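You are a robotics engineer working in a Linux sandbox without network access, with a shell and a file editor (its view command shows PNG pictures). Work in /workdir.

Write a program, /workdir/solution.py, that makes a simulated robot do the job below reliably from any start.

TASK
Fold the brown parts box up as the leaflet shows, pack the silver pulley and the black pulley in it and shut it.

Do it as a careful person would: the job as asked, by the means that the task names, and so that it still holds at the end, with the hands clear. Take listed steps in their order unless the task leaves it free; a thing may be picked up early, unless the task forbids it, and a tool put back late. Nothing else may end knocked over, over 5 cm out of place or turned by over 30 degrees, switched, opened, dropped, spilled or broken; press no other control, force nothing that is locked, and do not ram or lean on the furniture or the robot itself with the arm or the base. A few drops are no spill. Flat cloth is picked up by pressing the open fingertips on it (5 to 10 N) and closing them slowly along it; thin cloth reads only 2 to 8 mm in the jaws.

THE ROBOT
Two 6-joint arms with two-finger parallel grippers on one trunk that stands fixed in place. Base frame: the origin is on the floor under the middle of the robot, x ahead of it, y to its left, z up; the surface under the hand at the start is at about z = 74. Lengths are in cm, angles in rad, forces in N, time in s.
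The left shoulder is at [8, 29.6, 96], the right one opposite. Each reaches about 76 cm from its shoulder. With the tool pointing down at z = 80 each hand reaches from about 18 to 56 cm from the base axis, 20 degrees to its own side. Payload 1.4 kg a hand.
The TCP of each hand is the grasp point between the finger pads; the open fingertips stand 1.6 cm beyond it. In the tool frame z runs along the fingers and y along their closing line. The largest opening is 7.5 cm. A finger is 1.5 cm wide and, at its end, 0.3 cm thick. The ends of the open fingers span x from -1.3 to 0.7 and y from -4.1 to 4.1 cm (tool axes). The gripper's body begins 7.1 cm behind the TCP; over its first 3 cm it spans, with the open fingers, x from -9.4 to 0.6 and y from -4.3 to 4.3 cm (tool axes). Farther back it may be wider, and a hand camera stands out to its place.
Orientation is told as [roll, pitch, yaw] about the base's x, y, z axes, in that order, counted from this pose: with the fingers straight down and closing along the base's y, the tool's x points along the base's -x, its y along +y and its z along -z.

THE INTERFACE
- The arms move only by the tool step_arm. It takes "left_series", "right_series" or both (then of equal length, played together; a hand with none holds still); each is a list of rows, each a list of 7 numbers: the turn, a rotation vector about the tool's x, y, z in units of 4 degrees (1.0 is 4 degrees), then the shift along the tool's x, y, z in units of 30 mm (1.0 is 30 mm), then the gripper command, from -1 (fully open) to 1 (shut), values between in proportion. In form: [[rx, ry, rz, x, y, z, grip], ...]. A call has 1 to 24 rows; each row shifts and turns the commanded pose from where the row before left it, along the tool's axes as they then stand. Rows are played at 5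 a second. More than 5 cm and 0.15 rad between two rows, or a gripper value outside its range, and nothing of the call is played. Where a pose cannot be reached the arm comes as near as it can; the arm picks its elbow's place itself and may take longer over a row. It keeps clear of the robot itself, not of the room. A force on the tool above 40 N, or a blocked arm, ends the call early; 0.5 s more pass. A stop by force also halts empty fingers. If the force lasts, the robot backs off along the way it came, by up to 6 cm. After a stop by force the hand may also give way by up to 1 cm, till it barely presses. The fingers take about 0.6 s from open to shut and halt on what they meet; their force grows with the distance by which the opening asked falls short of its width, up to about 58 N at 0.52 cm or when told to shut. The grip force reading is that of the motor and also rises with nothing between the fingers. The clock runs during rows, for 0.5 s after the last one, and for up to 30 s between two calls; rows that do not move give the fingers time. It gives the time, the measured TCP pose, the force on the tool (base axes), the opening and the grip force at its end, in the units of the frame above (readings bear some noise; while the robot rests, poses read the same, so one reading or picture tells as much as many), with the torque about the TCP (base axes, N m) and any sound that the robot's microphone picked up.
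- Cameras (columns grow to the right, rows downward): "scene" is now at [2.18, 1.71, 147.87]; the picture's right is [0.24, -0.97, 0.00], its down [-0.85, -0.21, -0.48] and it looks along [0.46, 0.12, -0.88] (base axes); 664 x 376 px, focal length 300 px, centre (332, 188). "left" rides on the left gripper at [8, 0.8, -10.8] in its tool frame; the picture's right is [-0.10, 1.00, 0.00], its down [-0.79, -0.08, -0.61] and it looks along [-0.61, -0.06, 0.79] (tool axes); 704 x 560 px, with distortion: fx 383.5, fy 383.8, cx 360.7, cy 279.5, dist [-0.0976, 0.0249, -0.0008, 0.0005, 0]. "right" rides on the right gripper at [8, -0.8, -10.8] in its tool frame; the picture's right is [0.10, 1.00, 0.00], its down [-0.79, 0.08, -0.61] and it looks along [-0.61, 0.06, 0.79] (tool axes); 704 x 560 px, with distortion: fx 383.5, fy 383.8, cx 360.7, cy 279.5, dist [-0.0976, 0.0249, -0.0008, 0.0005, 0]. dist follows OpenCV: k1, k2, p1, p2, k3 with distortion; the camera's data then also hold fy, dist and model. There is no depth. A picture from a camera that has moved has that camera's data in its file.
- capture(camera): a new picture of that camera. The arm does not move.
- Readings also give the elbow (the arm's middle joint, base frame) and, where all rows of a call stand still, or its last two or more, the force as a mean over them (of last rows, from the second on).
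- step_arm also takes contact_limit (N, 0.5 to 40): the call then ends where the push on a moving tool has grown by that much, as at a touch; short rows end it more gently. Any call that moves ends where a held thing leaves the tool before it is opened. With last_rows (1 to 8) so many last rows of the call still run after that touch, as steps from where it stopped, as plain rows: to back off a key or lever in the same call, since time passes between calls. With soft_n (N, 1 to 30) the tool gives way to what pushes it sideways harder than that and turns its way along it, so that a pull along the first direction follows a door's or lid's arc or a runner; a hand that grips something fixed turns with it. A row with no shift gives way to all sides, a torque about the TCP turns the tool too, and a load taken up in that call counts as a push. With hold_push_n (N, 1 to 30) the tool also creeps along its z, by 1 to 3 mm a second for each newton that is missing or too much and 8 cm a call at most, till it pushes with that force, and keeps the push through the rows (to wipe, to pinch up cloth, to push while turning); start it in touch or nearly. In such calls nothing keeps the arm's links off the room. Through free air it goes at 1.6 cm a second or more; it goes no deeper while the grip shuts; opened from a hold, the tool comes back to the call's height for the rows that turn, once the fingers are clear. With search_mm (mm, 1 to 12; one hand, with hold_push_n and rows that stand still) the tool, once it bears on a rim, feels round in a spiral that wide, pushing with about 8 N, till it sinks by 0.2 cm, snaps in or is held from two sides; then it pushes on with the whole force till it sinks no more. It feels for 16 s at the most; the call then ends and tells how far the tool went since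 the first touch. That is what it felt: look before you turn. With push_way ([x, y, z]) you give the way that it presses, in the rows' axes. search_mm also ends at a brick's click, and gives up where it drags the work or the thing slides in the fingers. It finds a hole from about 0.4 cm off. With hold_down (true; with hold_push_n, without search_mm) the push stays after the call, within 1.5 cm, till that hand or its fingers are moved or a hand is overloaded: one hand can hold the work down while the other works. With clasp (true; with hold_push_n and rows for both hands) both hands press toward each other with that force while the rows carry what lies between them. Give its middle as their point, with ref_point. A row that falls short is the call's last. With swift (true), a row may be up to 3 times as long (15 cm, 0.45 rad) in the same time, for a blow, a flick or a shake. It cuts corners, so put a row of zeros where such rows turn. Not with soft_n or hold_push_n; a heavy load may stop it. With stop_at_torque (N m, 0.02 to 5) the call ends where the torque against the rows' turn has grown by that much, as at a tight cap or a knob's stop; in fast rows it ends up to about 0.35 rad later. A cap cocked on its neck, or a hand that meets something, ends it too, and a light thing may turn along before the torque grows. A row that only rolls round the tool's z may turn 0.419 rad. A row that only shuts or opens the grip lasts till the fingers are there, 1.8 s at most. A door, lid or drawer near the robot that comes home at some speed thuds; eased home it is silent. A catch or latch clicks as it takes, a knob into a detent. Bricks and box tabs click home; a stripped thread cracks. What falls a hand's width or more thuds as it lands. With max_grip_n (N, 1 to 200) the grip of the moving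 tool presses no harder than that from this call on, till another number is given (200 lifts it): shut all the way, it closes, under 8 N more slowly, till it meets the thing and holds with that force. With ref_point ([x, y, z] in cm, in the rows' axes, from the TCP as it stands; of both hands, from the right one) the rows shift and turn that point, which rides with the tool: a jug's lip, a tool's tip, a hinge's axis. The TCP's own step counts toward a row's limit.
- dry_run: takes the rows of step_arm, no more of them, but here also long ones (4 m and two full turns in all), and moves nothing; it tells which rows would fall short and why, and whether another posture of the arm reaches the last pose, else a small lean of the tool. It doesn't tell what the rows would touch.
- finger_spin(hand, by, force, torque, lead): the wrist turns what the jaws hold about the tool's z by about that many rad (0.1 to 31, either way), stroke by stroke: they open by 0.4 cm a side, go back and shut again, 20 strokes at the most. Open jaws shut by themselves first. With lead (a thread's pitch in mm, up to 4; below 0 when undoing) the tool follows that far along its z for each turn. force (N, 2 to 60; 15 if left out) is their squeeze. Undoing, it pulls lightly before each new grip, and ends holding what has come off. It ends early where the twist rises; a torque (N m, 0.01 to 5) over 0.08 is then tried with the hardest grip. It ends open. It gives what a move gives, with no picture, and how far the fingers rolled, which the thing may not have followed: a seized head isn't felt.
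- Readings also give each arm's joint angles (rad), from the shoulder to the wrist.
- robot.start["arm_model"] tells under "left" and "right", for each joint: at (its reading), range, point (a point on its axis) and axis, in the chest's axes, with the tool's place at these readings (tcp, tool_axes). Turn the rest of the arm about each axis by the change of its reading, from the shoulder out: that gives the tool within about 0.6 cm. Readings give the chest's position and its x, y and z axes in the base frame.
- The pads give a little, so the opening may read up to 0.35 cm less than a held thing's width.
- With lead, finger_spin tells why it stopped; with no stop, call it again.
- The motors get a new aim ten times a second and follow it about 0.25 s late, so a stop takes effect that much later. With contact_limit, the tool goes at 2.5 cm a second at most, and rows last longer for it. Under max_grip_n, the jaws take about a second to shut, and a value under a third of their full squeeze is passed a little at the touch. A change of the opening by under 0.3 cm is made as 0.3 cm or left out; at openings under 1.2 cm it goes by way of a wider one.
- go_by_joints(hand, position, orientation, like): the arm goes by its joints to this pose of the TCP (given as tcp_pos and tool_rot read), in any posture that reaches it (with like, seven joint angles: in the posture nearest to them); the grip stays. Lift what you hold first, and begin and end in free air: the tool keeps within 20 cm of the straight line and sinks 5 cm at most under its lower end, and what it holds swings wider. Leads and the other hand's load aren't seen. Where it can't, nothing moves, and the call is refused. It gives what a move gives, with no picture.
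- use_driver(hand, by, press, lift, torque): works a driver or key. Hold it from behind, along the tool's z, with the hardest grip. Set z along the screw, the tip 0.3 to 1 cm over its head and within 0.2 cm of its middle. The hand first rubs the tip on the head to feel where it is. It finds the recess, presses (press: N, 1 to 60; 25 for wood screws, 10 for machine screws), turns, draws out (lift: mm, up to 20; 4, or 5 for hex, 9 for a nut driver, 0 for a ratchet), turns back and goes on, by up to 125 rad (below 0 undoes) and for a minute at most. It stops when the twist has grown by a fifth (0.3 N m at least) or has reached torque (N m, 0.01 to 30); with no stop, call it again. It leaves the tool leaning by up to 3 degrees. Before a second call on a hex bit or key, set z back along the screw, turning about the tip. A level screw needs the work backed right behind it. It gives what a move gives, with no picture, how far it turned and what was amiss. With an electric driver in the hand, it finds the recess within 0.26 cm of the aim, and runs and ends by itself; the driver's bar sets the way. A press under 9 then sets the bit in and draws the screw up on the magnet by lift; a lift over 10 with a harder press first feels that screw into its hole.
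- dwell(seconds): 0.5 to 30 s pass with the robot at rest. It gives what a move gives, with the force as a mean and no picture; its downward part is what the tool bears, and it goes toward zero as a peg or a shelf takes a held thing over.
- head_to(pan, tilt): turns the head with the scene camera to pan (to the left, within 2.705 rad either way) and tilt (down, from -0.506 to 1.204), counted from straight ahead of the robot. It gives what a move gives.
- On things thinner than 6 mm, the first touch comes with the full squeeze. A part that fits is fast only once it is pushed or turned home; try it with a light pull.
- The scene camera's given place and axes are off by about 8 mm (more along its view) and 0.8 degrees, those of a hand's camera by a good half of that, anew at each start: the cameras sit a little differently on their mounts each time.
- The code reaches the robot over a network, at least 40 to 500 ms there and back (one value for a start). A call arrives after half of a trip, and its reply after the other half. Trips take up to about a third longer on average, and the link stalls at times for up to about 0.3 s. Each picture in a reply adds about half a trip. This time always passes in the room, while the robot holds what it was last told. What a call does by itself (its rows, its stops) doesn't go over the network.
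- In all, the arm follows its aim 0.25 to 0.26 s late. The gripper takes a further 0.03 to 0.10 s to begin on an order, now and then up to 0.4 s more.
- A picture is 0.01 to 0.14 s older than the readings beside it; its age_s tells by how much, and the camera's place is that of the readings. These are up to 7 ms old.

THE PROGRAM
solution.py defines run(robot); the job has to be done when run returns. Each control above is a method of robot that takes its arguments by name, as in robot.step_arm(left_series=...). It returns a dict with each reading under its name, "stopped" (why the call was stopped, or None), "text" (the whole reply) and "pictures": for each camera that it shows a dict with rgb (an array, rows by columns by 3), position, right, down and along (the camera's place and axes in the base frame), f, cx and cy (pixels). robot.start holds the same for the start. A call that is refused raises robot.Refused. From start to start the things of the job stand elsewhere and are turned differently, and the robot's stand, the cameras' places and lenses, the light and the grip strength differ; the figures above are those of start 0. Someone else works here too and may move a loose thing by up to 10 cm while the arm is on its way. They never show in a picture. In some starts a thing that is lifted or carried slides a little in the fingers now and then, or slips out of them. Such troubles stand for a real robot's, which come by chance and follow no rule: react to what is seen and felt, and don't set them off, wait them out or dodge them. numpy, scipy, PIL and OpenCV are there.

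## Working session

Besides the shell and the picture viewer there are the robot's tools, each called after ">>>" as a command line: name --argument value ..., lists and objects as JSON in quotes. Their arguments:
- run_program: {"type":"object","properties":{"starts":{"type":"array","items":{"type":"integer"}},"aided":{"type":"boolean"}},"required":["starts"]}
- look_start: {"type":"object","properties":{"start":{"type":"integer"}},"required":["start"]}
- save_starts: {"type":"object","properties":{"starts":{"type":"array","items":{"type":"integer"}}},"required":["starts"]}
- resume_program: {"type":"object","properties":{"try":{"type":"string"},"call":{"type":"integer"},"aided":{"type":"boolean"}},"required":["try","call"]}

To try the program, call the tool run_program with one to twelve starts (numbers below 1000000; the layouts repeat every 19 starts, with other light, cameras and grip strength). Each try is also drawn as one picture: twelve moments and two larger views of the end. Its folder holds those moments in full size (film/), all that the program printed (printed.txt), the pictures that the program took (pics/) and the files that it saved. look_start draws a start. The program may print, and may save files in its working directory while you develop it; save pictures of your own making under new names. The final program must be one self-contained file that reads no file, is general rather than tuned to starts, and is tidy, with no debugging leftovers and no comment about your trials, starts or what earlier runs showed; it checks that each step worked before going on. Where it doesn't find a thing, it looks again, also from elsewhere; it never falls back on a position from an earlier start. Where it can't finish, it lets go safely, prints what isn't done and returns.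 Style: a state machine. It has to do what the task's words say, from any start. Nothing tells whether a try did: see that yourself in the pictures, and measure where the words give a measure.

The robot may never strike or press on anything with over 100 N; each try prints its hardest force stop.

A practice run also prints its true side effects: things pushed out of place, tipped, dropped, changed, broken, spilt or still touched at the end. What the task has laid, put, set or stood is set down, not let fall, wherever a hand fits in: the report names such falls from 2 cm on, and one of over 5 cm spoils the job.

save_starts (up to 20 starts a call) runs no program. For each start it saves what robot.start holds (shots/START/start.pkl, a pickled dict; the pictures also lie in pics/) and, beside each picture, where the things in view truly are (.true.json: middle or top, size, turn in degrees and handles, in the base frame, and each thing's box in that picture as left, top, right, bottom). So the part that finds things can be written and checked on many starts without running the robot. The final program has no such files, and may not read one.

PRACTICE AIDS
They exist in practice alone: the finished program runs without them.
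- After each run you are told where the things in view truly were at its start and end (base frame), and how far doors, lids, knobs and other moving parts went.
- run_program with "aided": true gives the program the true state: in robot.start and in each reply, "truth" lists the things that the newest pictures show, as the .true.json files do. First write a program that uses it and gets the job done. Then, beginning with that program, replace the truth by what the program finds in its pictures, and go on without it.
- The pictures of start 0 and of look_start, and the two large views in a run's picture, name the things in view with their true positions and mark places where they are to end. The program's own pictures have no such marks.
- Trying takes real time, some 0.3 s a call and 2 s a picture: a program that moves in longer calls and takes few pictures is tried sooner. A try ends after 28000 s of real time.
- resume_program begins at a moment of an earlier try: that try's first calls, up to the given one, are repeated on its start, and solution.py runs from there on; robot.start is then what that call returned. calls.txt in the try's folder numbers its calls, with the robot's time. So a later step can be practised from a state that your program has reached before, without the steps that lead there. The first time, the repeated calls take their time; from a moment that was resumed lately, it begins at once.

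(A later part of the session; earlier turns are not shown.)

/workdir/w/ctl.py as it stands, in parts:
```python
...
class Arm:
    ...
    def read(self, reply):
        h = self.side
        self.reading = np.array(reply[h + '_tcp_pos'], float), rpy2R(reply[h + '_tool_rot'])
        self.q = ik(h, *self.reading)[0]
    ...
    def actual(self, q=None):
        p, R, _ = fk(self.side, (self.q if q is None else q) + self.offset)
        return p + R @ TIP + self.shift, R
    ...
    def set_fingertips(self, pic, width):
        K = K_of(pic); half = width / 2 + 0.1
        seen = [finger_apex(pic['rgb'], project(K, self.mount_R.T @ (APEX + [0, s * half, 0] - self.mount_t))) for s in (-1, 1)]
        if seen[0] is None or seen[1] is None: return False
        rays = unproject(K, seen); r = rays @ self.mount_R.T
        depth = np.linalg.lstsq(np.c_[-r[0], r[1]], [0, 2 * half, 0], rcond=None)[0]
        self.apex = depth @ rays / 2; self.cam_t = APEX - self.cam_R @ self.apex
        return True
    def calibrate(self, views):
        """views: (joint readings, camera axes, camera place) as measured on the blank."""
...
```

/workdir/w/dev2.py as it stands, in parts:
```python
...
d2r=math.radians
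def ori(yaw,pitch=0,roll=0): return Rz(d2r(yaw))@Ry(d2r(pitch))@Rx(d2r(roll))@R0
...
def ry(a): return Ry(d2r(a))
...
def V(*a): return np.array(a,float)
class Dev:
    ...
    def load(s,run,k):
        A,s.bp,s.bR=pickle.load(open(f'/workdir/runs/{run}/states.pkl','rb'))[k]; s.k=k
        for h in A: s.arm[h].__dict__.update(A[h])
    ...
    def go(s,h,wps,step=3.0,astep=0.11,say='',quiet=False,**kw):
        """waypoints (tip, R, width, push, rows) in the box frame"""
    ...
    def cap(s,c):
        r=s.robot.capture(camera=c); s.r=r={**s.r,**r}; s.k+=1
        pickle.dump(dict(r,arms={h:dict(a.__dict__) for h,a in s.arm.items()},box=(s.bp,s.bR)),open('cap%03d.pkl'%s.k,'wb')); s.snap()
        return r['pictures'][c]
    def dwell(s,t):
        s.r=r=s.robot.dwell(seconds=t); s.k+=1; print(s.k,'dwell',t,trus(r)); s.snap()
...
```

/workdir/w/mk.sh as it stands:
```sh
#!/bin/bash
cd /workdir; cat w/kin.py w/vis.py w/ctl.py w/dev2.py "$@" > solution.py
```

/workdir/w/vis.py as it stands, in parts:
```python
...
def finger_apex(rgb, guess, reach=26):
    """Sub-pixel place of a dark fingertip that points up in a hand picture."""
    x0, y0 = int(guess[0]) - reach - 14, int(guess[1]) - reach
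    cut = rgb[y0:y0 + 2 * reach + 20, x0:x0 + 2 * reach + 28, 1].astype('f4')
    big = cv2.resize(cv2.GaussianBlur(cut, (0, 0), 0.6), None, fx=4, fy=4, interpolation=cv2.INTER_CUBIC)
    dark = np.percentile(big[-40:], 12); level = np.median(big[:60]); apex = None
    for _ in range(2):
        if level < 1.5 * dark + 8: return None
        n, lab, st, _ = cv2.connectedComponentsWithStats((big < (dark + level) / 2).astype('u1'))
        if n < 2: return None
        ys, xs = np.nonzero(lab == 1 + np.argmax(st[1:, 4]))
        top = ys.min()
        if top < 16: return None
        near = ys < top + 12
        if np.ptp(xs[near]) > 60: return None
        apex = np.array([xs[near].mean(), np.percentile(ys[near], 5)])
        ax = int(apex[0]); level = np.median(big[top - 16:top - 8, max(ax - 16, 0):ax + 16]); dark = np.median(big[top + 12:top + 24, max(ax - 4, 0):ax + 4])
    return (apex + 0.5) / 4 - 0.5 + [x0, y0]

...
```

```bash
cd /workdir; cat w/ctl.py; cat w/dev2.py; cat w/e.py; cat w/crops.py; ls runs/010_start6 runs/010_start6/pics
```

```text
STIFF = np.array([80., 80., 80., 10., 10., 10.])
TIP = np.array([-0.27, 0, 1.82])
APEX = np.array([0.52, 0, 1.5])
def unit(v): v = np.asarray(v, float); return v / np.linalg.norm(v)
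def rotvec(R): return Rot.from_matrix(R).as_rotvec()
def turn(v): return Rot.from_rotvec(v).as_matrix()
def jacobian(h, q):
    p, R, (p0, p1, p2, p3) = fk(h, q); s = 1 if h == 'left' else -1; tip = p + R @ TIP
    A = Rz(-s * q[0]); y = A[:, 1]
    axes = [np.array([0, 0, -s]), y, y, y, s * (A @ Ry(q[1] + q[2] + q[3] - math.pi))[:, 0], -s * R[:, 2]]
    at = [np.array([6, 30 * s, 96.]), p0, p1, p2, p3, p3]
    return np.array([np.r_[np.cross(a, tip - o), a] for a, o in zip(axes, at)]).T
class Arm:
    def __init__(self, side, reply):
        self.side = side; s = 1 if side == 'left' else -1
        along = unit([-8, -0.8 * s, 10.43]); right = unit([-0.1 * s, 1, 0])
        self.mount_R = np.stack([right, np.cross(along, right), along], 1); self.mount_t = np.array([8, 0.8 * s, -10.8])
        self.cam_R, self.cam_t = self.mount_R.copy(), self.mount_t.copy()
        self.offset, self.shift = np.zeros(6), np.zeros(3)
        self.read(reply); self.aim = self.reading; self.width = reply[side + '_width']
        self.goal = self.actual(); self.push = np.zeros(3)
    def read(self, reply):
        h = self.side
        self.reading = np.array(reply[h + '_tcp_pos'], float), rpy2R(reply[h + '_tool_rot'])
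        self.q = ik(h, *self.reading)[0]
    def joints_at(self, pic):
        R = np.array([pic['right'], pic['down'], pic['along']]).T @ self.mount_R.T
        R = Rot.from_matrix(R).as_matrix()
        return ik(self.side, pic['position'] - R @ self.mount_t, R)[0]
    def actual(self, q=None):
        p, R, _ = fk(self.side, (self.q if q is None else q) + self.offset)
        return p + R @ TIP + self.shift, R
    def camera(self, pic):
        tip, R = self.actual(self.joints_at(pic))
        return R @ self.cam_R, tip + R @ (self.cam_t - TIP)
    def joints_for(self, tip, R):
        return ik(self.side, tip - self.shift - R @ TIP, R)[0] - self.offset
    def command(self, tip, R, push):
        q = self.joints_for(tip, R)
        q = q + jacobian(self.side, q)[:3].T @ push / 100 / STIFF
        return fk(self.side, q)[:2]
    def felt(self):
        """Force that the motors put on the fingertips, joint friction included."""
        tau = (ik(self.side, *self.aim)[0] - self.q) * STIFF; w = 1 / np.array([.3, .6, .6, .08, .08, .08])
        return np.linalg.lstsq(jacobian(self.side, self.q)[:3].T / 100 * w[:, None], tau * w, rcond=None)[0]
    def set_fingertips(self, pic, width):
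        K = K_of(pic); half = width / 2 + 0.1
        seen = [finger_apex(pic['rgb'], project(K, self.mount_R.T @ (APEX + [0, s * half, 0] - self.mount_t))) for s in (-1, 1)]
        if seen[0] is None or seen[1] is None: return False
        rays = unproject(K, seen); r = rays @ self.mount_R.T
        depth = np.linalg.lstsq(np.c_[-r[0], r[1]], [0, 2 * half, 0], rcond=None)[0]
        self.apex = depth @ rays / 2; self.cam_t = APEX - self.cam_R @ self.apex
        return True
    def calibrate(self, views):
        """views: (joint readings, camera axes, camera place) as measured on the blank."""
        def misfit(v):
            out = [v[:6] / [0.05, 0.015, 0.015, 0.04, 0.04, 0.03], v[6:9] / 3.0, v[9:] / 0.008]
            for q, Rc, pc in views:
                p, R, _ = fk(self.side, q + v[:6])
                out += [(pc + Rc @ self.apex - p - R @ APEX - v[6:9]) / 0.08, rotvec(Rc @ (R @ turn(v[9:]) @ self.mount_R).T) / 0.003]
            return np.concatenate(out)
        fit = least_squares(misfit, np.zeros(12), loss='soft_l1', f_scale=2.0); v = fit.x
        self.offset, self.shift = v[:6], v[6:9]
        self.cam_R = turn(v[9:]) @ self.mount_R; self.cam_t = APEX - self.cam_R @ self.apex
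        self.goal = self.actual(ik(self.side, *self.aim)[0])
        return float(np.sqrt(np.mean(fit.fun[12:] ** 2)))

import json, pickle, time
np.set_printoptions(precision=2,suppress=True,linewidth=200)
STD=('clock','left_','right_','chest','head pan','left joints','right joints','stops so far')
def notes(r): return ' | '.join(l for l in r['text'].split('\n') if not l.startswith(STD))
SHORT={'left side':'LS','right side':'RS','left front ear':'LFE','right front ear':'RFE','left back ear':'LBE','right back ear':'RBE','front wall':'FW','wall top':'WT','inner wall':'IW','back wall':'BW','lid':'LID','left lid wing':'LW','right lid wing':'RW','lid flap':'FL'}
def tru(r):
    o={}
    for t in r.get('truth') or []:
        n=t['name']
        if n=='brown parts box': o['box']=(*t['centre'],t['yaw'],t['tilt'])
        elif n[16:] in SHORT: o[SHORT[n[16:]]]=t['now']
        elif 'pulley' in n: o[n[:3]]=tuple(t['centre'])
    return o
def trus(r):
    o=tru(r); return ' '.join(f'{k}={o[k]:.0f}' for k in SHORT.values() if k in o and abs(o[k])>0.9)+' B'+str(o.get('box')).replace(' ','')
def truebox(r):
    T={t['name']:t for t in r['truth']}; a=[];b=[]
    for n,k,v in (('','centre',(0,0)),(' left side','pivot',(-9.15,0)),(' right side','pivot',(9.15,0)),(' front wall','pivot',(0,-8.16)),(' back wall','pivot',(0,8.16))):
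        n='brown parts box'+n
        if n in T: a.append(complex(*v)); b.append(complex(*T[n][k][:2]))
    a=np.array(a);b=np.array(b); z=np.sum((b-b.mean())*np.conj(a-a.mean())); z/=abs(z); c=b.mean()-z*a.mean()
    return np.array([c.real,c.imag,74.]),Rz(np.angle(z))
d2r=math.radians
def ori(yaw,pitch=0,roll=0): return Rz(d2r(yaw))@Ry(d2r(pitch))@Rx(d2r(roll))@R0
def rx(a): return Rx(d2r(a))
def ry(a): return Ry(d2r(a))
def rz(a): return Rz(d2r(a))
def V(*a): return np.array(a,float)
class Dev:
    def __init__(s,robot):
        s.robot=robot; s.r=robot.start; s.arm={h:Arm(h,s.r) for h in('left','right')}; s.n=0; s.k=0; s.log=[]; s.states={}
        s.bp,s.bR=truebox(s.r)
    def restore(s,blob):
        s.arm,s.bp,s.bR,s.k=pickle.loads(blob); s.arm={h:Arm.__new__(Arm) for h in s.arm} if False else s.arm
    def snap(s):
        s.states[s.k]=({h:dict(a.__dict__) for h,a in s.arm.items()},s.bp,s.bR); pickle.dump(s.states,open('states.pkl','wb'))
    def load(s,run,k):
        A,s.bp,s.bR=pickle.load(open(f'/workdir/runs/{run}/states.pkl','rb'))[k]; s.k=k
        for h in A: s.arm[h].__dict__.update(A[h])
    def rebox(s): s.bp,s.bR=truebox(s.r)
    def tip(s,h): return s.bR.T@(s.arm[h].actual()[0]-s.bp)
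    def rows(s,h,wps,step,astep):
        a=s.arm[h]; rows=[]
        for w in wps:
            p1=s.bp+s.bR@np.array(w[0],float); R1=s.bR@w[1]; w1=w[2] if len(w)>2 and w[2] is not None else a.width
            f1=s.bR@np.array(w[3],float) if len(w)>3 else np.zeros(3)
            p0,R_=a.goal; rv=rotvec(R_.T@R1); w0,f0=a.width,a.push
            n=max(1,math.ceil(np.linalg.norm(p1-p0)/step-1e-6),math.ceil(np.linalg.norm(rv)/astep),math.ceil(np.linalg.norm(f1-f0)/3),w[4] if len(w)>4 else 1)
            m=margin(h,p1-R1@TIP,R1)
            if m<0.08: print('MARGIN',h,w[0],m,ik(h,p1-R1@TIP,R1))
            for t in np.arange(1,n+1)/n:
                pc,Rc=a.command(p0+t*(p1-p0),R_@turn(t*rv),f0+t*(f1-f0)); pa,Ra=a.aim
                rows.append([float(v) for v in (*(rotvec(Ra.T@Rc)/d2r(4)),*(Ra.T@(pc-pa)/3),np.clip(1-2*(w0+t*(w1-w0))/7.5,-1,1))]); a.aim=(pc,Rc)
            a.goal=(p1,R1); a.width=w1; a.push=f1
        return rows
    def go(s,h,wps,step=3.0,astep=0.11,say='',quiet=False,**kw):
        """waypoints (tip, R, width, push, rows) in the box frame"""
        if isinstance(h,str): plan={h:wps}
        else: plan=dict(zip(h,wps))
        rows={k:s.rows(k,w,step,astep) for k,w in plan.items()}; n=max(map(len,rows.values()))
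        for k in rows: rows[k]+=[[0,0,0,0,0,0,rows[k][-1][6]]]*(n-len(rows[k]))
        for i in range(0,n,24):
            s.r=r=s.robot.step_arm(**{k+'_series':v[i:i+24] for k,v in rows.items()},**kw); s.k+=1
            if r['stopped'] or notes(r): print('   NOTE',notes(r)[:300])
        for a in s.arm.values(): a.read(r)
        s.log.append(({k:(a.aim,a.q) for k,a in s.arm.items()},{k:v for k,v in r.items() if k!='pictures'})); pickle.dump(s.log,open('log.pkl','wb')); s.snap()
        if not quiet:
            for h in plan:
                a=s.arm[h]; print(f"{s.k} {h[0]} {say} to",np.array(plan[h][-1][0],float),'err',s.tip(h)-plan[h][-1][0],np.degrees(s.bR.T@rotvec(a.actual()[1]@a.goal[1].T)).round(1),'F',(s.bR.T@a.felt()).round(1),'w%.1f g%.1f'%(r[h+'_width'],r[h+'_gripper_force']),trus(r))
        return r
    def cap(s,c):
        r=s.robot.capture(camera=c); s.r=r={**s.r,**r}; s.k+=1
        pickle.dump(dict(r,arms={h:dict(a.__dict__) for h,a in s.arm.items()},box=(s.bp,s.bR)),open('cap%03d.pkl'%s.k,'wb')); s.snap()
        return r['pictures'][c]
    def dwell(s,t):
        s.r=r=s.robot.dwell(seconds=t); s.k+=1; print(s.k,'dwell',t,trus(r)); s.snap()
    def calib(s,h,poses):
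        a=s.arm[h]; views=[]
        for i,(p,R) in enumerate(poses):
            s.go(h,[(p,R,7.5 if i==0 else 0),(p,R)],quiet=True); pic=s.cap(h)
            if i==0: print('tips',a.set_fingertips(pic,s.r[h+'_width']))
            Rw,pw=a.camera(pic); Rc,tc,n,e,cov=fit_flat(pic,Rw.T@s.bR,Rw.T@(s.bp-pw))
            if n>60:
                Rt=s.bR@Rc.T; views.append((a.joints_at(pic),Rt,s.bp-Rt@tc)); rms=a.calibrate(views)
            else: print('weak view',n)
        print(h,'calibrated',len(views),rms,np.degrees(a.offset),a.shift); s.snap()
def run(robot):
    d=Dev(robot)
    d.go('right',[((0,-35,20),ori(20))],quiet=True)
    d.calib('left',[((0,4,10),ori(0)),((4,2,6),ori(-10,15,20)),((-4,6,7),ori(-50,-20,0)),((0,0,6),ori(-90,0,-20)),((3,5,12),ori(-90,10,20)),((-3,3,5),ori(-40,10,-25))])
    d.go('left',[((-4,33,20),ori(0))],quiet=True)
    d.calib('right',[((0,-4,10),ori(20)),((4,-4,6),ori(20,15,-20)),((-4,-6,7),ori(60,-20,0)),((0,0,6),ori(100,0,20)),((3,-5,12),ori(100,10,-20)),((-3,-3,5),ori(50,10,25))])
    d.cap('scene')
import sys,glob,subprocess
from PIL import Image, ImageDraw
# crops.py cam cols scale box [first last] [run]
cam,cols,sc=sys.argv[1],int(sys.argv[2]),float(sys.argv[3]); box=eval(sys.argv[4])
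sl=eval(sys.argv[5]) if len(sys.argv)>5 else slice(1,None)
R=sys.argv[6] if len(sys.argv)>6 else sorted(glob.glob('/workdir/runs/*'))[-1]
fs=sorted(glob.glob(f'{R}/pics/*_{cam}.png'))
fs=fs[sl] if isinstance(sl,slice) else [fs[i] for i in sl]
W,H=int((box[2]-box[0])*sc),int((box[3]-box[1])*sc)
im=Image.new('RGB',(W*cols,H*((len(fs)+cols-1)//cols)))
for j,f in enumerate(fs):
    t=Image.open(f).crop(box).resize((W,H),Image.LANCZOS); ImageDraw.Draw(t).text((3,3),f.split('/')[-1][:-4],fill=(255,255,0)); im.paste(t,((j%cols)*W,(j//cols)*H))
im.save('/workdir/w/a.png')
runs/010_start6:
calls.txt
cap003.pkl
cap005.pkl
cap007.pkl
cap009.pkl
cap011.pkl
cap013.pkl
cap016.pkl
film
film.png
log.pkl
pics
printed.txt
solution.py
states.pkl

runs/010_start6/pics:
000_left.json
000_left.png
000_right.json
000_right.png
000_scene.json
000_scene.png
003_left.json
003_left.png
006_left.json
006_left.png
008_left.json
008_left.png
011_left.json
011_left.png
013_left.json
013_left.png
016_left.json
016_left.png
020_right.json
020_right.png
```

View /workdir/runs/010_start6/pics/020_right.png

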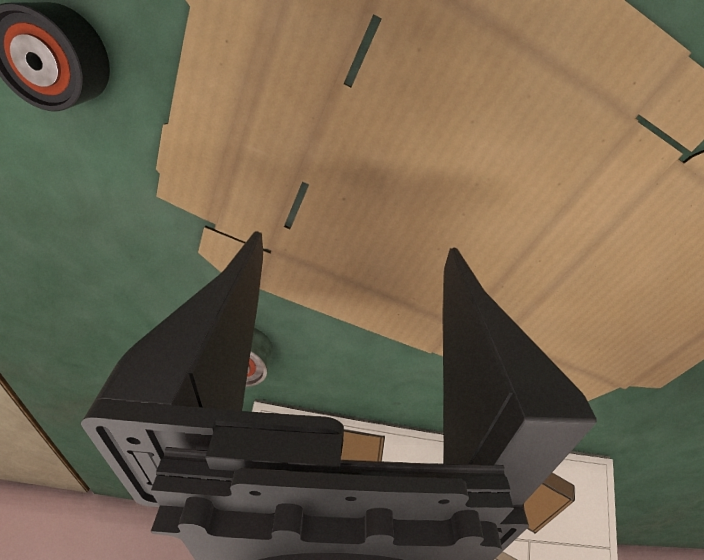

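View /workdir/start0/pics/000_scene.png

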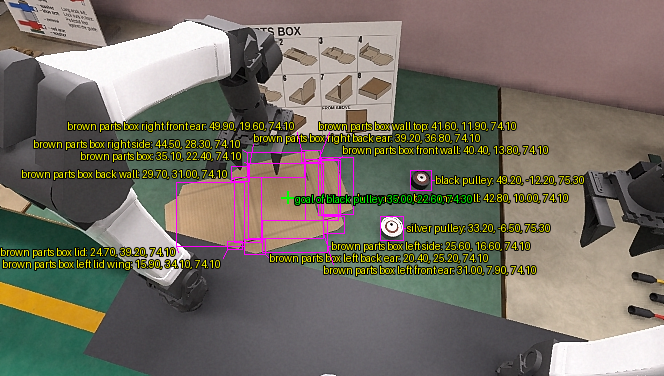

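```bash
cd /workdir; cat runs/010_start6/printed.txt | tail -30; cat runs/010_start6/calls.txt; cat shots/6/pics/*scene.true.json | head -c 7000
```

```text
    ~~~~~~~^^^^^^^^^^^^^^^^^^^^^^^^^^^^^^^^^^^^^^^^^^^^^^^^^^^^^^^^^^^^^^^^^^^^^^^^^^^^^^^^^^^^^^^^^^^^^^^^^^^^^^^^^^^^^^^^^^^^^^^^^^^^^^^^^^^^^^^^^^^^^^^^^^^^^^^^^^^^^^^^^
  File "solution.py", line 306, in calib
    Rt=s.bR@Rc.T; views.append((a.joints_at(pic),Rt,s.bp-Rt@tc)); rms=a.calibrate(views)
                                                                      ~~~~~~~~~~~^^^^^^^
  File "solution.py", line 217, in calibrate
    fit = least_squares(misfit, np.zeros(12), loss='soft_l1', f_scale=2.0); v = fit.x
    return func(*args, **kwargs)
    vector_fun = VectorFunction(
        fun_wrapped,
    ...<6 lines>...
        workers=workers
    )
    self._update_fun()
    ~~~~~~~~~~~~~~~~^^
    self.f = self.fun_wrapped(xp_copy(self.x))
             ~~~~~~~~~~~~~~~~^^^^^^^^^^^^^^^^^
    return np.atleast_1d(self.fun(x))
                         ~~~~~~~~^^^
    return self.f(x, *self.args, **self.kwargs)
           ~~~~~~^^^^^^^^^^^^^^^^^^^^^^^^^^^^^^
  File "solution.py", line 215, in misfit
    out += [(pc + Rc @ self.apex - p - R @ APEX - v[6:9]) / 0.08, rotvec(Rc @ (R @ turn(v[9:]) @ self.mount_R).T) / 0.003]
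                       ^^^^^^^^^
AttributeError: 'Arm' object has no attribute 'apex'
1 1.7 s step_arm
2 3.5 s step_arm
3 3.7 s capture
4 5.6 s step_arm
5 5.9 s capture
6 8.8 s step_arm
7 9.0 s capture
8 11.9 s step_arm
9 12.1 s capture
10 14.7 s step_arm
11 14.8 s capture
12 18.5 s step_arm
13 18.7 s capture
14 22.1 s step_arm
15 25.2 s step_arm
16 25.4 s capture
{"time_s": 0.0, "things": [{"name": "brown parts box", "centre": [34.8, 3.3, 74.1], "size": [18.3, 16.3, 0.3], "yaw": -19.0, "tilt": 0, "foot_top_z": [74.0, 74.3], "box": [253, 170, 318, 232]}, {"name": "silver pulley", "centre": [51.8, -10.0, 75.3], "size": [5.4, 5.4, 2.6], "yaw": 134.0, "tilt": 0, "foot_top_z": [74.0, 76.6], "box": [310, 134, 327, 152]}, {"name": "brown parts box inside", "top": [34.9, 3.5, 74.3], "size": [15.6, 12.6], "yaw": -19.0}, {"name": "black pulley", "centre": [29.3, -18.9, 75.3], "size": [5.0, 5.0, 2.6], "yaw": 109.0, "tilt": 0, "foot_top_z": [74.0, 76.6], "box": [355, 189, 373, 208]}, {"name": "brown parts box left back ear", "centre": [27.6, 16.4, 74.1], "handles": [[28.9, 17.7, 74.1]], "moves": "turns", "axis": [0.95, -0.32, 0.0], "pivot": [26.8, 14.3, 74.1], "now": 0.0, "shut_open": [90.0, 0.0], "box": [236, 226, 254, 239]}, {"name": "brown parts box back wall", "centre": [38.1, 12.9, 74.1], "moves": "turns", "axis": [0.95, -0.32, 0.0], "pivot": [37.5, 11.1, 74.1], "now": -0.0, "shut_open": [90.0, 0.0], "box": [239, 169, 266, 226]}, {"name": "brown parts box left side", "centre": [24.3, 6.9, 74.1], "moves": "turns", "axis": [0.32, 0.95, 0.0], "pivot": [26.2, 6.3, 74.1], "now": 0.0, "shut_open": [90.0, 0.0], "box": [251, 226, 309, 245]}, {"name": "brown parts box left lid wing", "centre": [31.7, 25.5, 74.1], "handles": [[31.1, 26.6, 74.1]], "moves": "turns", "axis": [0.32, 0.95, 0.0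], "pivot": [33.0, 24.8, 74.1], "now": 0.0, "shut_open": [90.0, 0.0], "box": [190, 219, 238, 233]}, {"name": "brown parts box lid", "centre": [41.2, 22.0, 74.1], "moves": "turns", "axis": [0.95, -0.32, 0.0], "pivot": [38.7, 14.7, 74.1], "now": 0.0, "shut_open": [90.0, 0.0], "box": [188, 169, 249, 224]}, {"name": "brown parts box inner wall", "centre": [30.1, -10.5, 74.1], "handles": [[29.7, -11.6, 74.1]], "moves": "turns", "axis": [-0.95, 0.32, 0.0], "pivot": [30.7, -8.7, 74.1], "now": 0.0, "shut_open": [90.0, 0.0], "box": [327, 177, 345, 233]}, {"name": "brown parts box right back ear", "centre": [48.6, 9.3, 74.1], "handles": [[48.7, 10.9, 74.1]], "moves": "turns", "axis": [0.95, -0.32, 0.0], "pivot": [47.9, 7.1, 74.1], "now": 0.0, "shut_open": [90.0, 0.0], "box": [254, 159, 269, 169]}, {"name": "brown parts box left front ear", "centre": [21.0, -2.8, 74.1], "handles": [[21.2, -4.8, 74.1]], "moves": "turns", "axis": [-0.95, 0.32, 0.0], "pivot": [21.7, -0.5, 74.1], "now": 0.0, "shut_open": [90.0, 0.0], "box": [308, 233, 327, 246]}, {"name": "brown parts box wall top", "centre": [30.8, -8.4, 74.1], "moves": "turns", "axis": [-0.95, 0.32, 0.0], "pivot": [30.9, -8.1, 74.1], "now": 0.0, "shut_open": [90.0, 0.0], "box": [324, 176, 332, 232]}, {"name": "brown parts box front wall", "centre": [31.6, -6.3, 74.1], "moves": "turns", "axis": [-0.95, 0.32, 0.0], "pivot": [32.2, -4.4, 74.1], "now": -0.0, "shut_open": [90.0, 0.0], "box": [310, 174, 331, 233]}, {"name": "brown parts box right side", "centre": [45.3, -0.3, 74.1], "moves": "turns", "axis": [-0.32, -0.95, 0.0], "pivot": [43.5, 0.4, 74.1], "now": 0.0, "shut_open": [90.0, 0.0], "box": [267, 159, 318, 174]}, {"name": "brown parts box right lid wing", "centre": [50.9, 19.0, 74.1], "handles": [[52.0, 19.5, 74.1]], "moves": "turns",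 "axis": [-0.32, -0.95, 0.0], "pivot": [49.4, 19.2, 74.1], "now": 0.0, "shut_open": [90.0, 0.0], "box": [239, 160, 244, 169]}]}
```

```bash
cd /workdir; python3 - <<'E'
s=open('w/vis.py').read()
s=s.replace("""        n, lab, st, _ = cv2.connectedComponentsWithStats((big < (dark + level) / 2).astype('u1'))
""","""        mask = cv2.morphologyEx((big < (dark + level) / 2).astype('u1'), cv2.MORPH_OPEN, cv2.getStructuringElement(cv2.MORPH_ELLIPSE, (13, 13)))
        n, lab, st, _ = cv2.connectedComponentsWithStats(mask)
""")
open('w/vis.py','w').write(s)
s=open('w/dev2.py').read()
s=s.replace("7.5 if i==0 else 0","7.5 if not hasattr(a,'apex') else 0").replace("if i==0: print('tips',a.set_fingertips(pic,s.r[h+'_width']))","if not hasattr(a,'apex'): print('tips',a.set_fingertips(pic,s.r[h+'_width']))")
s=s.replace("; rms=a.calibrate(views)","\n                if hasattr(a,'apex'): rms=a.calibrate(views)")
open('w/dev2.py','w').write(s)
E
cat > /tmp/t.py <<'E'
exec(open('/workdir/w/kin.py').read());exec(open('/workdir/w/vis.py').read());exec(open('/workdir/w/ctl.py').read())
import pickle
for f,h in (('cap003','left'),('cap016','right')):
    r=pickle.load(open(f'/workdir/runs/010_start6/{f}.pkl','rb')); a=Arm(h,r)
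    print(a.set_fingertips(r['pictures'][h],7.5), getattr(a,'apex',None), a.cam_t)
E
python3 /tmp/t.py; w/mk.sh w/e.py
```

```text
True [ 5.65108371e-03 -1.78545664e+00  1.45969354e+01] [  7.98088024   0.74040876 -11.15090793]
True [-0.16469194 -1.55214762 14.83565574] [  8.32558914  -0.61504556 -11.19753772]
```

>>> run_program --starts '[6]' --aided true

```text
start 6: the program ran to its end; ended at 41 s after 27 calls; force stops 0; side effects: none; picture: runs/011_start6/film.png
truly, at the start (base frame, cm): brown parts box middle [34.8, 3.3, 74.1], turned -19.0 degrees; silver pulley middle [51.8, -10.0, 75.3], turned 134.0 degrees; brown parts box inside top [34.9, 3.5, 74.3], turned -19.0 degrees; black pulley middle [29.3, -18.9, 75.3], turned 109.0 degrees; brown parts box left back ear middle [27.6, 16.4, 74.1], turned to 0.0 degrees (shut 90.0, open 0.0); brown parts box back wall middle [38.1, 12.9, 74.1], turned to -0.0 degrees (shut 90.0, open 0.0); brown parts box left side middle [24.3, 6.9, 74.1], turned to 0.0 degrees (shut 90.0, open 0.0); brown parts box left lid wing middle [31.7, 25.5, 74.1], turned to 0.0 degrees (shut 90.0, open 0.0); brown parts box lid middle [41.2, 22.0, 74.1], turned to 0.0 degrees (shut 90.0, open 0.0); brown parts box inner wall middle [30.1, -10.5, 74.1], turned to 0.0 degrees (shut 90.0, open 0.0); brown parts box right back ear middle [48.6, 9.3, 74.1], turned to 0.0 degrees (shut 90.0, open 0.0); brown parts box left front ear middle [21.0, -2.8, 74.1], turned to 0.0 degrees (shut 90.0, open 0.0); brown parts box wall top middle [30.8, -8.4, 74.1], turned to 0.0 degrees (shut 90.0, open 0.0); brown parts box front wall middle [31.6, -6.3, 74.1], turned to -0.0 degrees (shut 90.0, open 0.0); brown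 parts box right side middle [45.3, -0.3, 74.1], turned to 0.0 degrees (shut 90.0, open 0.0); brown parts box right lid wing middle [50.9, 19.0, 74.1], turned to 0.0 degrees (shut 90.0, open 0.0)
truly, at the end (base frame, cm): brown parts box middle [34.8, 3.3, 74.1], turned -19.0 degrees; silver pulley middle [51.8, -10.0, 75.3], turned 134.0 degrees; brown parts box inside top [34.9, 3.5, 74.3], turned -19.0 degrees; black pulley middle [29.3, -18.9, 75.3], turned 109.0 degrees; brown parts box front wall middle [31.6, -6.3, 74.1], turned to -0.0 degrees (shut 90.0, open 0.0); brown parts box left side middle [24.3, 6.9, 74.1], turned to 0.0 degrees (shut 90.0, open 0.0); brown parts box wall top middle [30.8, -8.4, 74.1], turned to 0.0 degrees (shut 90.0, open 0.0); brown parts box left front ear middle [21.0, -2.8, 74.1], turned to 0.0 degrees (shut 90.0, open 0.0); brown parts box back wall middle [38.1, 12.9, 74.1], turned to -0.0 degrees (shut 90.0, open 0.0); brown parts box inner wall middle [30.1, -10.5, 74.1], turned to 0.0 degrees (shut 90.0, open 0.0); brown parts box right side middle [45.3, -0.3, 74.1], turned to 0.0 degrees (shut 90.0, open 0.0); brown parts box left back ear middle [27.6, 16.4, 74.1], turned to 0.0 degrees (shut 90.0, open 0.0); brown parts box right front ear middle [42.0, -9.9, 74.1], turned to 0.0 degrees (shut 90.0, open 0.0); brown parts box right back ear middle [48.6, 9.3, 74.1], turned to 0.0 degrees (shut 90.0, open 0.0); brown parts box lid flap middle [44.2, 30.7, 74.1], turned to 0.0 degrees (shut 90.0, open 0.0); brown parts box lid middle [41.2, 22.0, 74.1], turned to 0.0 degrees (shut 90.0, open 0.0)
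truly, parts that move: brown parts box left back ear turns from 90 (shut) to 0 (open) degrees: 0 at the start, 0 to 0 on the way, 0 at the end; brown parts box back wall turns from 90 (shut) to 0 (open) degrees: -0 at the start, -0 to -0 on the way, -0 at the end; brown parts box left side turns from 90 (shut) to 0 (open) degrees: 0 at the start, 0 to 0 on the way, 0 at the end; brown parts box left lid wing turns from 90 (shut) to 0 (open) degrees: 0 at the start, 0 to 0 on the way, 0 at the end; brown parts box lid turns from 90 (shut) to 0 (open) degrees: 0 at the start, 0 to 0 on the way, 0 at the end; brown parts box inner wall turns from 90 (shut) to 0 (open) degrees: 0 at the start, 0 to 0 on the way, 0 at the end; brown parts box right back ear turns from 90 (shut) to 0 (open) degrees: 0 at the start, 0 to 0 on the way, 0 at the end; brown parts box left front ear turns from 90 (shut) to 0 (open) degrees: 0 at the start, 0 to 0 on the way, 0 at the end
tips True
MARGIN left (4, 2, 6) -0.2615622992386384 (array([0.76, 1.44, 0.24, 1.8 , 1.84, 0.26]), -1.1380206878808679)
MARGIN left (4, 2, 6) -0.2615622992386384 (array([0.76, 1.44, 0.24, 1.8 , 1.84, 0.26]), -1.1380206878808679)
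   NOTE left hand out of reach, approached as far as the arm can: row 5 (row 5: joint 4 at its end (1 is at the shoulder); short by 0.9 cm and 0.07 rad)
left calibrated 6 1.2056428266830101 [ 0.2  -0.36  1.27 -1.51  2.1  -0.33] [-0.23 -0.13  0.39]
tips True
MARGIN right (4, -4, 6) -0.33453313287010067 (array([0.72, 1.45, 0.24, 1.87, 1.68, 0.68]), -2.5227647091031784)
MARGIN right (4, -4, 6) -0.33453313287010067 (array([0.72, 1.45, 0.24, 1.87, 1.68, 0.68]), -2.5227647091031784)
   NOTE right hand out of reach, approached as far as the arm can: row 3 (row 3: joint 4 at its end (1 is at the shoulder); short by 0.5 cm and 0.035 rad)
MARGIN right (0, 0, 6) -0.05352116929271844 (array([ 0.8 ,  1.29,  0.47,  1.59,  1.29, -0.65]), 0.3414294419894617)
MARGIN right (0, 0, 6) -0.05352116929271844 (array([ 0.8 ,  1.29,  0.47,  1.59,  1.29, -0.65]), 0.3414294419894617)
right calibrated 6 1.047460872221464 [ 0.56 -0.42  1.23  1.69  2.21  0.44] [0.96 0.16 0.05]
```

```bash
cd /workdir; cat > w/e.py <<'E'
def pinch(A,B,y=0,yaw=-90):
    A=V(A[0],y,A[1]);B=V(B[0],y,B[1]); dlt=B-A
    return (A+B)/2, ry(math.degrees(math.atan2(dlt[2],-dlt[0])))@ori(yaw), np.linalg.norm(dlt)
def run(robot):
    d=Dev(robot); d.load('011_start6',27)
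    d.go('right',[((0,-5,12),ori(50)),((8,-25,15),ori(50))],quiet=True)
    p,R,w=pinch((-7.65,.3),(-14,.08))
    d.go('left',[(p+V(0,0,10),R,w),(p+V(0,0,1.5),R,w)])
    d.go('left',[(p,R,w,V(0,0,-5),6),(p,R,w,V(0,0,-5),2)])
    d.cap('left')
    p,R,w=pinch((-7.65,.3),(-13.07,.08))
    d.go('left',[(p,R,w-.3,V(0,0,-5),4),(p,R,w-.3,V(0,0,-5),2)],max_grip_n=4)
    d.cap('left')
    for th in (15,30,45):
        p,R,w=pinch((-7.65,.3),(-9.15-3.92*math.cos(d2r(th)),.08+3.92*math.sin(d2r(th))))
        d.go('left',[(p,R,w-.3,V(0,0,-5),5),(p,R,w-.3,V(0,0,-5),2)])
        d.cap('left')
    d.go('left',[(p,R,2,V(0,0,-5),5),(p,R,2,V(0,0,-5),4)]); d.cap('left')
    d.go('left',[(p,R,7,V(0,0,0),3),(p+V(0,0,6),R,7)]); d.cap('left'); d.dwell(3)
E
w/mk.sh w/e.py
```

```text
(no output)
```

>>> resume_program --try "011_start6" --call 27 --aided true

```text
start 6: the program ran to its end; ended at 68 s after 17 calls; force stops 0; side effects: none; picture: runs/012_start6/film.png
truly, at the start (base frame, cm): brown parts box middle [34.8, 3.3, 74.1], turned -19.0 degrees; silver pulley middle [51.8, -10.0, 75.3], turned 134.0 degrees; brown parts box inside top [34.9, 3.5, 74.3], turned -19.0 degrees; black pulley middle [29.3, -18.9, 75.3], turned 109.0 degrees; brown parts box left back ear middle [27.6, 16.4, 74.1], turned to 0.0 degrees (shut 90.0, open 0.0); brown parts box back wall middle [38.1, 12.9, 74.1], turned to -0.0 degrees (shut 90.0, open 0.0); brown parts box left side middle [24.3, 6.9, 74.1], turned to 0.0 degrees (shut 90.0, open 0.0); brown parts box left lid wing middle [31.7, 25.5, 74.1], turned to 0.0 degrees (shut 90.0, open 0.0); brown parts box lid middle [41.2, 22.0, 74.1], turned to 0.0 degrees (shut 90.0, open 0.0); brown parts box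 inner wall middle [30.1, -10.5, 74.1], turned to 0.0 degrees (shut 90.0, open 0.0); brown parts box right back ear middle [48.6, 9.3, 74.1], turned to 0.0 degrees (shut 90.0, open 0.0); brown parts box left front ear middle [21.0, -2.8, 74.1], turned to 0.0 degrees (shut 90.0, open 0.0); brown parts box wall top middle [30.8, -8.4, 74.1], turned to 0.0 degrees (shut 90.0, open 0.0); brown parts box front wall middle [31.6, -6.3, 74.1], turned to -0.0 degrees (shut 90.0, open 0.0); brown parts box right side middle [45.3, -0.3, 74.1], turned to 0.0 degrees (shut 90.0, open 0.0); brown parts box right lid wing middle [50.9, 19.0, 74.1], turned to 0.0 degrees (shut 90.0, open 0.0)
truly, at the end (base frame, cm): brown parts box middle [34.8, 3.3, 74.1], turned -19.0 degrees; silver pulley middle [51.8, -10.0, 75.3], turned 134.0 degrees; brown parts box inside top [34.9, 3.5, 74.3], turned -19.0 degrees; black pulley middle [29.3, -18.9, 75.3], turned 109.0 degrees; brown parts box left side middle [24.3, 6.9, 74.1], turned to 0.0 degrees (shut 90.0, open 0.0); brown parts box left back ear middle [27.6, 16.4, 74.1], turned to 0.0 degrees (shut 90.0, open 0.0); brown parts box left front ear middle [21.0, -2.8, 74.1], turned to 0.0 degrees (shut 90.0, open 0.0); brown parts box front wall middle [31.6, -6.3, 74.1], turned to -0.0 degrees (shut 90.0, open 0.0); brown parts box back wall middle [38.1, 12.9, 74.1], turned to -0.0 degrees (shut 90.0, open 0.0); brown parts box wall top middle [30.8, -8.4, 74.1], turned to 0.0 degrees (shut 90.0, open 0.0); brown parts box inner wall middle [30.1, -10.5, 74.1], turned to 0.0 degrees (shut 90.0, open 0.0); brown parts box right front ear middle [42.0, -9.9, 74.1], turned to 0.0 degrees (shut 90.0, open 0.0); brown parts box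 right side middle [45.3, -0.3, 74.1], turned to 0.0 degrees (shut 90.0, open 0.0); brown parts box left lid wing middle [31.7, 25.5, 74.1], turned to 0.0 degrees (shut 90.0, open 0.0); brown parts box lid middle [41.2, 22.0, 74.1], turned to 0.0 degrees (shut 90.0, open 0.0); brown parts box right back ear middle [48.6, 9.3, 74.1], turned to 0.0 degrees (shut 90.0, open 0.0)
truly, parts that move: brown parts box left back ear turns from 90 (shut) to 0 (open) degrees: 0 at the start, 0 to 0 on the way, 0 at the end; brown parts box back wall turns from 90 (shut) to 0 (open) degrees: -0 at the start, -0 to -0 on the way, -0 at the end; brown parts box left side turns from 90 (shut) to 0 (open) degrees: 0 at the start, 0 to 0 on the way, 0 at the end; brown parts box left lid wing turns from 90 (shut) to 0 (open) degrees: 0 at the start, 0 to 0 on the way, 0 at the end; brown parts box lid turns from 90 (shut) to 0 (open) degrees: 0 at the start, 0 to 0 on the way, 0 at the end; brown parts box inner wall turns from 90 (shut) to 0 (open) degrees: 0 at the start, 0 to 0 on the way, 0 at the end; brown parts box right back ear turns from 90 (shut) to 0 (open) degrees: 0 at the start, 0 to 0 on the way, 0 at the end; brown parts box left front ear turns from 90 (shut) to 0 (open) degrees: 0 at the start, 0 to 0 on the way, 0 at the end
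29 l  to [-10.82   0.     1.69] err [ 0.36 -0.77  0.67] [-4.1 -3.2  2.4] F [-1.2  2.5 -2. ] w6.3 g0.1  B(34.8,3.3,74.1,-19.0,0)
   NOTE left hand out of reach, approached as far as the arm can: row 1 (row 1: the arm would meet the robot's body; short by 0.3 cm and 0.0 rad)
30 l  to [-10.82   0.     0.19] err [ 0.39 -0.74  2.18] [-4.1 -3.2  2.5] F [  1.6   1.9 -19.5] w6.3 g0.1  B(34.8,3.3,74.1,-19.0,0)
32 l  to [-10.36   0.     0.19] err [ 0.06 -0.55  1.87] [-3.8 -2.7  2.2] F [  1.3   1.9 -17.2] w5.0 g0.0  B(34.8,3.3,74.1,-19.0,0)
34 l  to [-10.29   0.     0.7 ] err [ 0.86 -0.78  1.88] [-4.2 -4.6  2. ] F [ -1.5   2.  -14.5] w5.0 g0.1  B(34.8,3.3,74.1,-19.0,0)
36 l  to [-10.1    0.     1.17] err [ 1.38 -0.99  1.64] [-4.5 -6.2  2. ] F [ -3.5   2.4 -12.2] w5.0 g0.1  B(34.8,3.3,74.1,-19.0,0)
38 l  to [-9.79  0.    1.58] err [ 1.92 -1.05  1.32] [-4.8 -7.6  1.7] F [ -5.5   2.6 -10.8] w4.6 g0.0  B(34.8,3.3,74.1,-19.0,0)
40 l  to [-9.79  0.    1.58] err [ 1.9  -1.07  1.29] [-4.7 -6.8  1.5] F [ -5.2   2.4 -11.1] w2.1 g0.2  B(34.8,3.3,74.1,-19.0,0)
42 l  to [-9.79  0.    7.58] err [ 0.11 -0.11  2.28] [-3.4 -4.   1.9] F [-5.2  2.4 -8.9] w7.0 g0.1  B(34.8,3.3,74.1,-19.0,0)
44 dwell 3  B(34.8,3.3,74.1,-19.0,0)
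```

View /workdir/runs/012_start6/film.png

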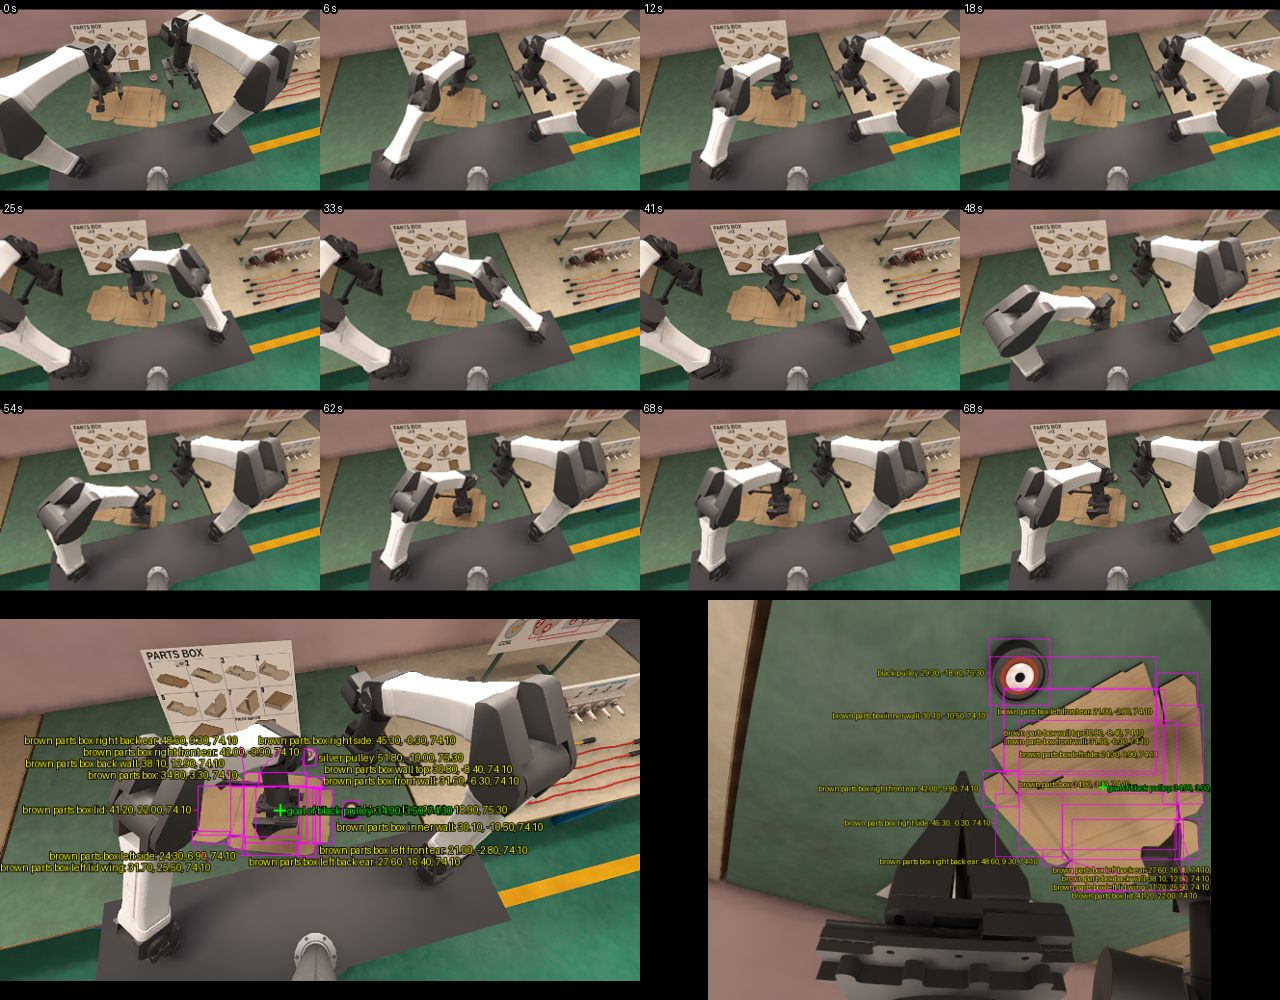

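```bash
cd /workdir; python3 - <<'E'
s=open('w/dev2.py').read()
s=s.replace("""        for a in s.arm.values(): a.read(r)
""","""        for a in s.arm.values(): a.read(r)
        if 'out of reach' in r['text'] or r['stopped']:
            for k in plan: a=s.arm[k]; a.aim=a.reading; a.goal=a.actual(); a.push=np.zeros(3)
""")
open('w/dev2.py','w').write(s)
E
cat > w/e.py <<'E'
def pinch(A,B,y=-4,yaw=90):
    A=V(A[0],y,A[1]);B=V(B[0],y,B[1]); dlt=B-A
    return (A+B)/2, ry(-math.degrees(math.atan2(dlt[2],dlt[0])))@ori(yaw), np.linalg.norm(dlt)
def run(robot):
    d=Dev(robot); d.load('011_start6',27); h='right'
    p,R,w=pinch((7.65,.3),(14,.08))
    d.go(h,[(p+V(0,0,6),R,w),(p+V(0,0,1.5),R,w)])
    d.go(h,[(p,R,w,V(0,0,-5),6),(p,R,w,V(0,0,-5),2)])
    d.cap(h)
    p,R,w=pinch((7.65,.3),(13.07,.08))
    d.go(h,[(p,R,w-.3,V(0,0,-5),4),(p,R,w-.3,V(0,0,-5),2)],max_grip_n=4)
    d.cap(h)
    for th in (15,30,45):
        p,R,w=pinch((7.65,.3),(9.15+3.92*math.cos(d2r(th)),.08+3.92*math.sin(d2r(th))))
        d.go(h,[(p,R,w-.3,V(0,0,-5),5),(p,R,w-.3,V(0,0,-5),2)])
        d.cap(h)
    d.go(h,[(p,R,2,V(0,0,-5),5),(p,R,2,V(0,0,-5),4)]); d.cap(h)
    d.go(h,[(p,R,7,V(0,0,0),3),(p+V(0,0,6),R,7)]); d.cap(h); d.dwell(3)
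E
w/mk.sh w/e.py
```

```text
(no output)
```

>>> resume_program --try "011_start6" --call 27 --aided true

```text
start 6: the program ran to its end; ended at 64 s after 16 calls; force stops 0; side effects: none; picture: runs/013_start6/film.png
truly, at the start (base frame, cm): brown parts box middle [34.8, 3.3, 74.1], turned -19.0 degrees; silver pulley middle [51.8, -10.0, 75.3], turned 134.0 degrees; brown parts box inside top [34.9, 3.5, 74.3], turned -19.0 degrees; black pulley middle [29.3, -18.9, 75.3], turned 109.0 degrees; brown parts box left back ear middle [27.6, 16.4, 74.1], turned to 0.0 degrees (shut 90.0, open 0.0); brown parts box back wall middle [38.1, 12.9, 74.1], turned to -0.0 degrees (shut 90.0, open 0.0); brown parts box left side middle [24.3, 6.9, 74.1], turned to 0.0 degrees (shut 90.0, open 0.0); brown parts box left lid wing middle [31.7, 25.5, 74.1], turned to 0.0 degrees (shut 90.0, open 0.0); brown parts box lid middle [41.2, 22.0, 74.1], turned to 0.0 degrees (shut 90.0, open 0.0); brown parts box inner wall middle [30.1, -10.5, 74.1], turned to 0.0 degrees (shut 90.0, open 0.0); brown parts box right back ear middle [48.6, 9.3, 74.1], turned to 0.0 degrees (shut 90.0, open 0.0); brown parts box left front ear middle [21.0, -2.8, 74.1], turned to 0.0 degrees (shut 90.0, open 0.0); brown parts box wall top middle [30.8, -8.4, 74.1], turned to 0.0 degrees (shut 90.0, open 0.0); brown parts box front wall middle [31.6, -6.3, 74.1], turned to -0.0 degrees (shut 90.0, open 0.0); brown parts box right side middle [45.3, -0.3, 74.1], turned to 0.0 degrees (shut 90.0, open 0.0); brown parts box right lid wing middle [50.9, 19.0, 74.1], turned to 0.0 degrees (shut 90.0, open 0.0)
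truly, at the end (base frame, cm): brown parts box middle [34.7, 3.4, 74.2], turned -19.0 degrees; silver pulley middle [51.8, -10.0, 75.3], turned 134.0 degrees; brown parts box inside top [34.8, 3.6, 74.3], turned -19.0 degrees; black pulley middle [29.3, -18.9, 75.3], turned 109.0 degrees; brown parts box right side middle [45.3, -0.2, 74.2], turned to 0.0 degrees (shut 90.0, open 0.0); brown parts box right front ear middle [41.9, -9.9, 74.2], turned to 0.0 degrees (shut 90.0, open 0.0); brown parts box front wall middle [31.5, -6.2, 74.2], turned to 0.0 degrees (shut 90.0, open 0.0); brown parts box wall top middle [30.7, -8.4, 74.2], turned to -0.0 degrees (shut 90.0, open 0.0); brown parts box right back ear middle [48.5, 9.3, 74.2], turned to 0.0 degrees (shut 90.0, open 0.0); brown parts box inner wall middle [30.0, -10.5, 74.2], turned to -0.0 degrees (shut 90.0, open 0.0); brown parts box back wall middle [38.0, 13.0, 74.2], turned to -0.0 degrees (shut 90.0, open 0.0); brown parts box lid flap middle [44.1, 30.7, 74.1], turned to 0.0 degrees (shut 90.0, open 0.0); brown parts box left side middle [24.2, 7.0, 74.2], turned to 0.0 degrees (shut 90.0, open 0.0); brown parts box left front ear middle [20.9, -2.7, 74.2], turned to 0.0 degrees (shut 90.0, open 0.0); brown parts box left lid wing middle [31.6, 25.6, 74.1], turned to 0.0 degrees (shut 90.0, open 0.0); brown parts box lid middle [41.1, 22.1, 74.1], turned to 0.0 degrees (shut 90.0, open 0.0)
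truly, parts that move: brown parts box left back ear turns from 90 (shut) to 0 (open) degrees: 0 at the start, 0 to 0 on the way, 0 at the end; brown parts box back wall turns from 90 (shut) to 0 (open) degrees: -0 at the start, -0 to -0 on the way, -0 at the end; brown parts box left side turns from 90 (shut) to 0 (open) degrees: 0 at the start, 0 to 0 on the way, 0 at the end; brown parts box left lid wing turns from 90 (shut) to 0 (open) degrees: 0 at the start, 0 to 0 on the way, 0 at the end; brown parts box lid turns from 90 (shut) to 0 (open) degrees: 0 at the start, 0 to 0 on the way, 0 at the end; brown parts box inner wall turns from 90 (shut) to 0 (open) degrees: 0 at the start, 0 to 0 on the way, -0 at the end; brown parts box right back ear turns from 90 (shut) to 0 (open) degrees: 0 at the start, 0 to 0 on the way, 0 at the end; brown parts box left front ear turns from 90 (shut) to 0 (open) degrees: 0 at the start, 0 to 0 on the way, 0 at the end
28 r  to [10.82 -4.    1.69] err [-0.25  1.86  2.55] [ 7.2 -2.7 -0.8] F [-0.5 -4.5 -6.1] w6.3 g0.0  B(34.8,3.3,74.1,-19.0,0)
29 r  to [10.82 -4.    0.19] err [-0.52  1.46  0.84] [ 5.9 -1.6 -0.6] F [-0.7 -4.5 -5.4] w6.3 g0.0  B(34.8,3.3,74.1,-19.0,0)
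31 r  to [10.36 -4.    0.19] err [-0.33  1.47  0.54] [ 6.  -1.7 -0.6] F [-1.  -4.6 -4.3] w5.1 g0.0  B(34.8,3.3,74.1,-19.0,0)
33 r  to [10.29 -4.    0.7 ] err [-0.93  1.15  0.13] [ 5.3  0.1 -0.7] F [-0.  -4.  -3.7] w5.1 g0.1  B(34.8,3.3,74.2,-19.0,0)
35 r  to [10.1  -4.    1.17] err [-1.06  1.05  0.12] [ 5.   0.6 -0.5] F [ 0.7 -3.4 -4.7] w4.8 g0.1  B(34.8,3.3,74.2,-19.0,0)
37 r  to [ 9.79 -4.    1.58] err [-1.01  0.98  0.12] [ 5.   1.2 -0.6] F [ 1.1 -2.8 -4.8] w4.5 g0.0  B(34.8,3.3,74.1,-19.0,0)
39 r  to [ 9.79 -4.    1.58] err [-1.22  0.92 -0.06] [ 5.2  1.2 -0.6] F [ 1.3 -3.1 -4.9] w2.1 g0.0  B(34.8,3.3,74.2,-19.0,0)
41 r  to [ 9.79 -4.    7.58] err [-0.35  0.74  1.58] [ 6.4 -2.1 -0.7] F [ 0.5 -3.4 -3.8] w7.0 g0.1  B(34.7,3.4,74.2,-19.0,0)
43 dwell 3  B(34.7,3.4,74.2,-19.0,0)
```

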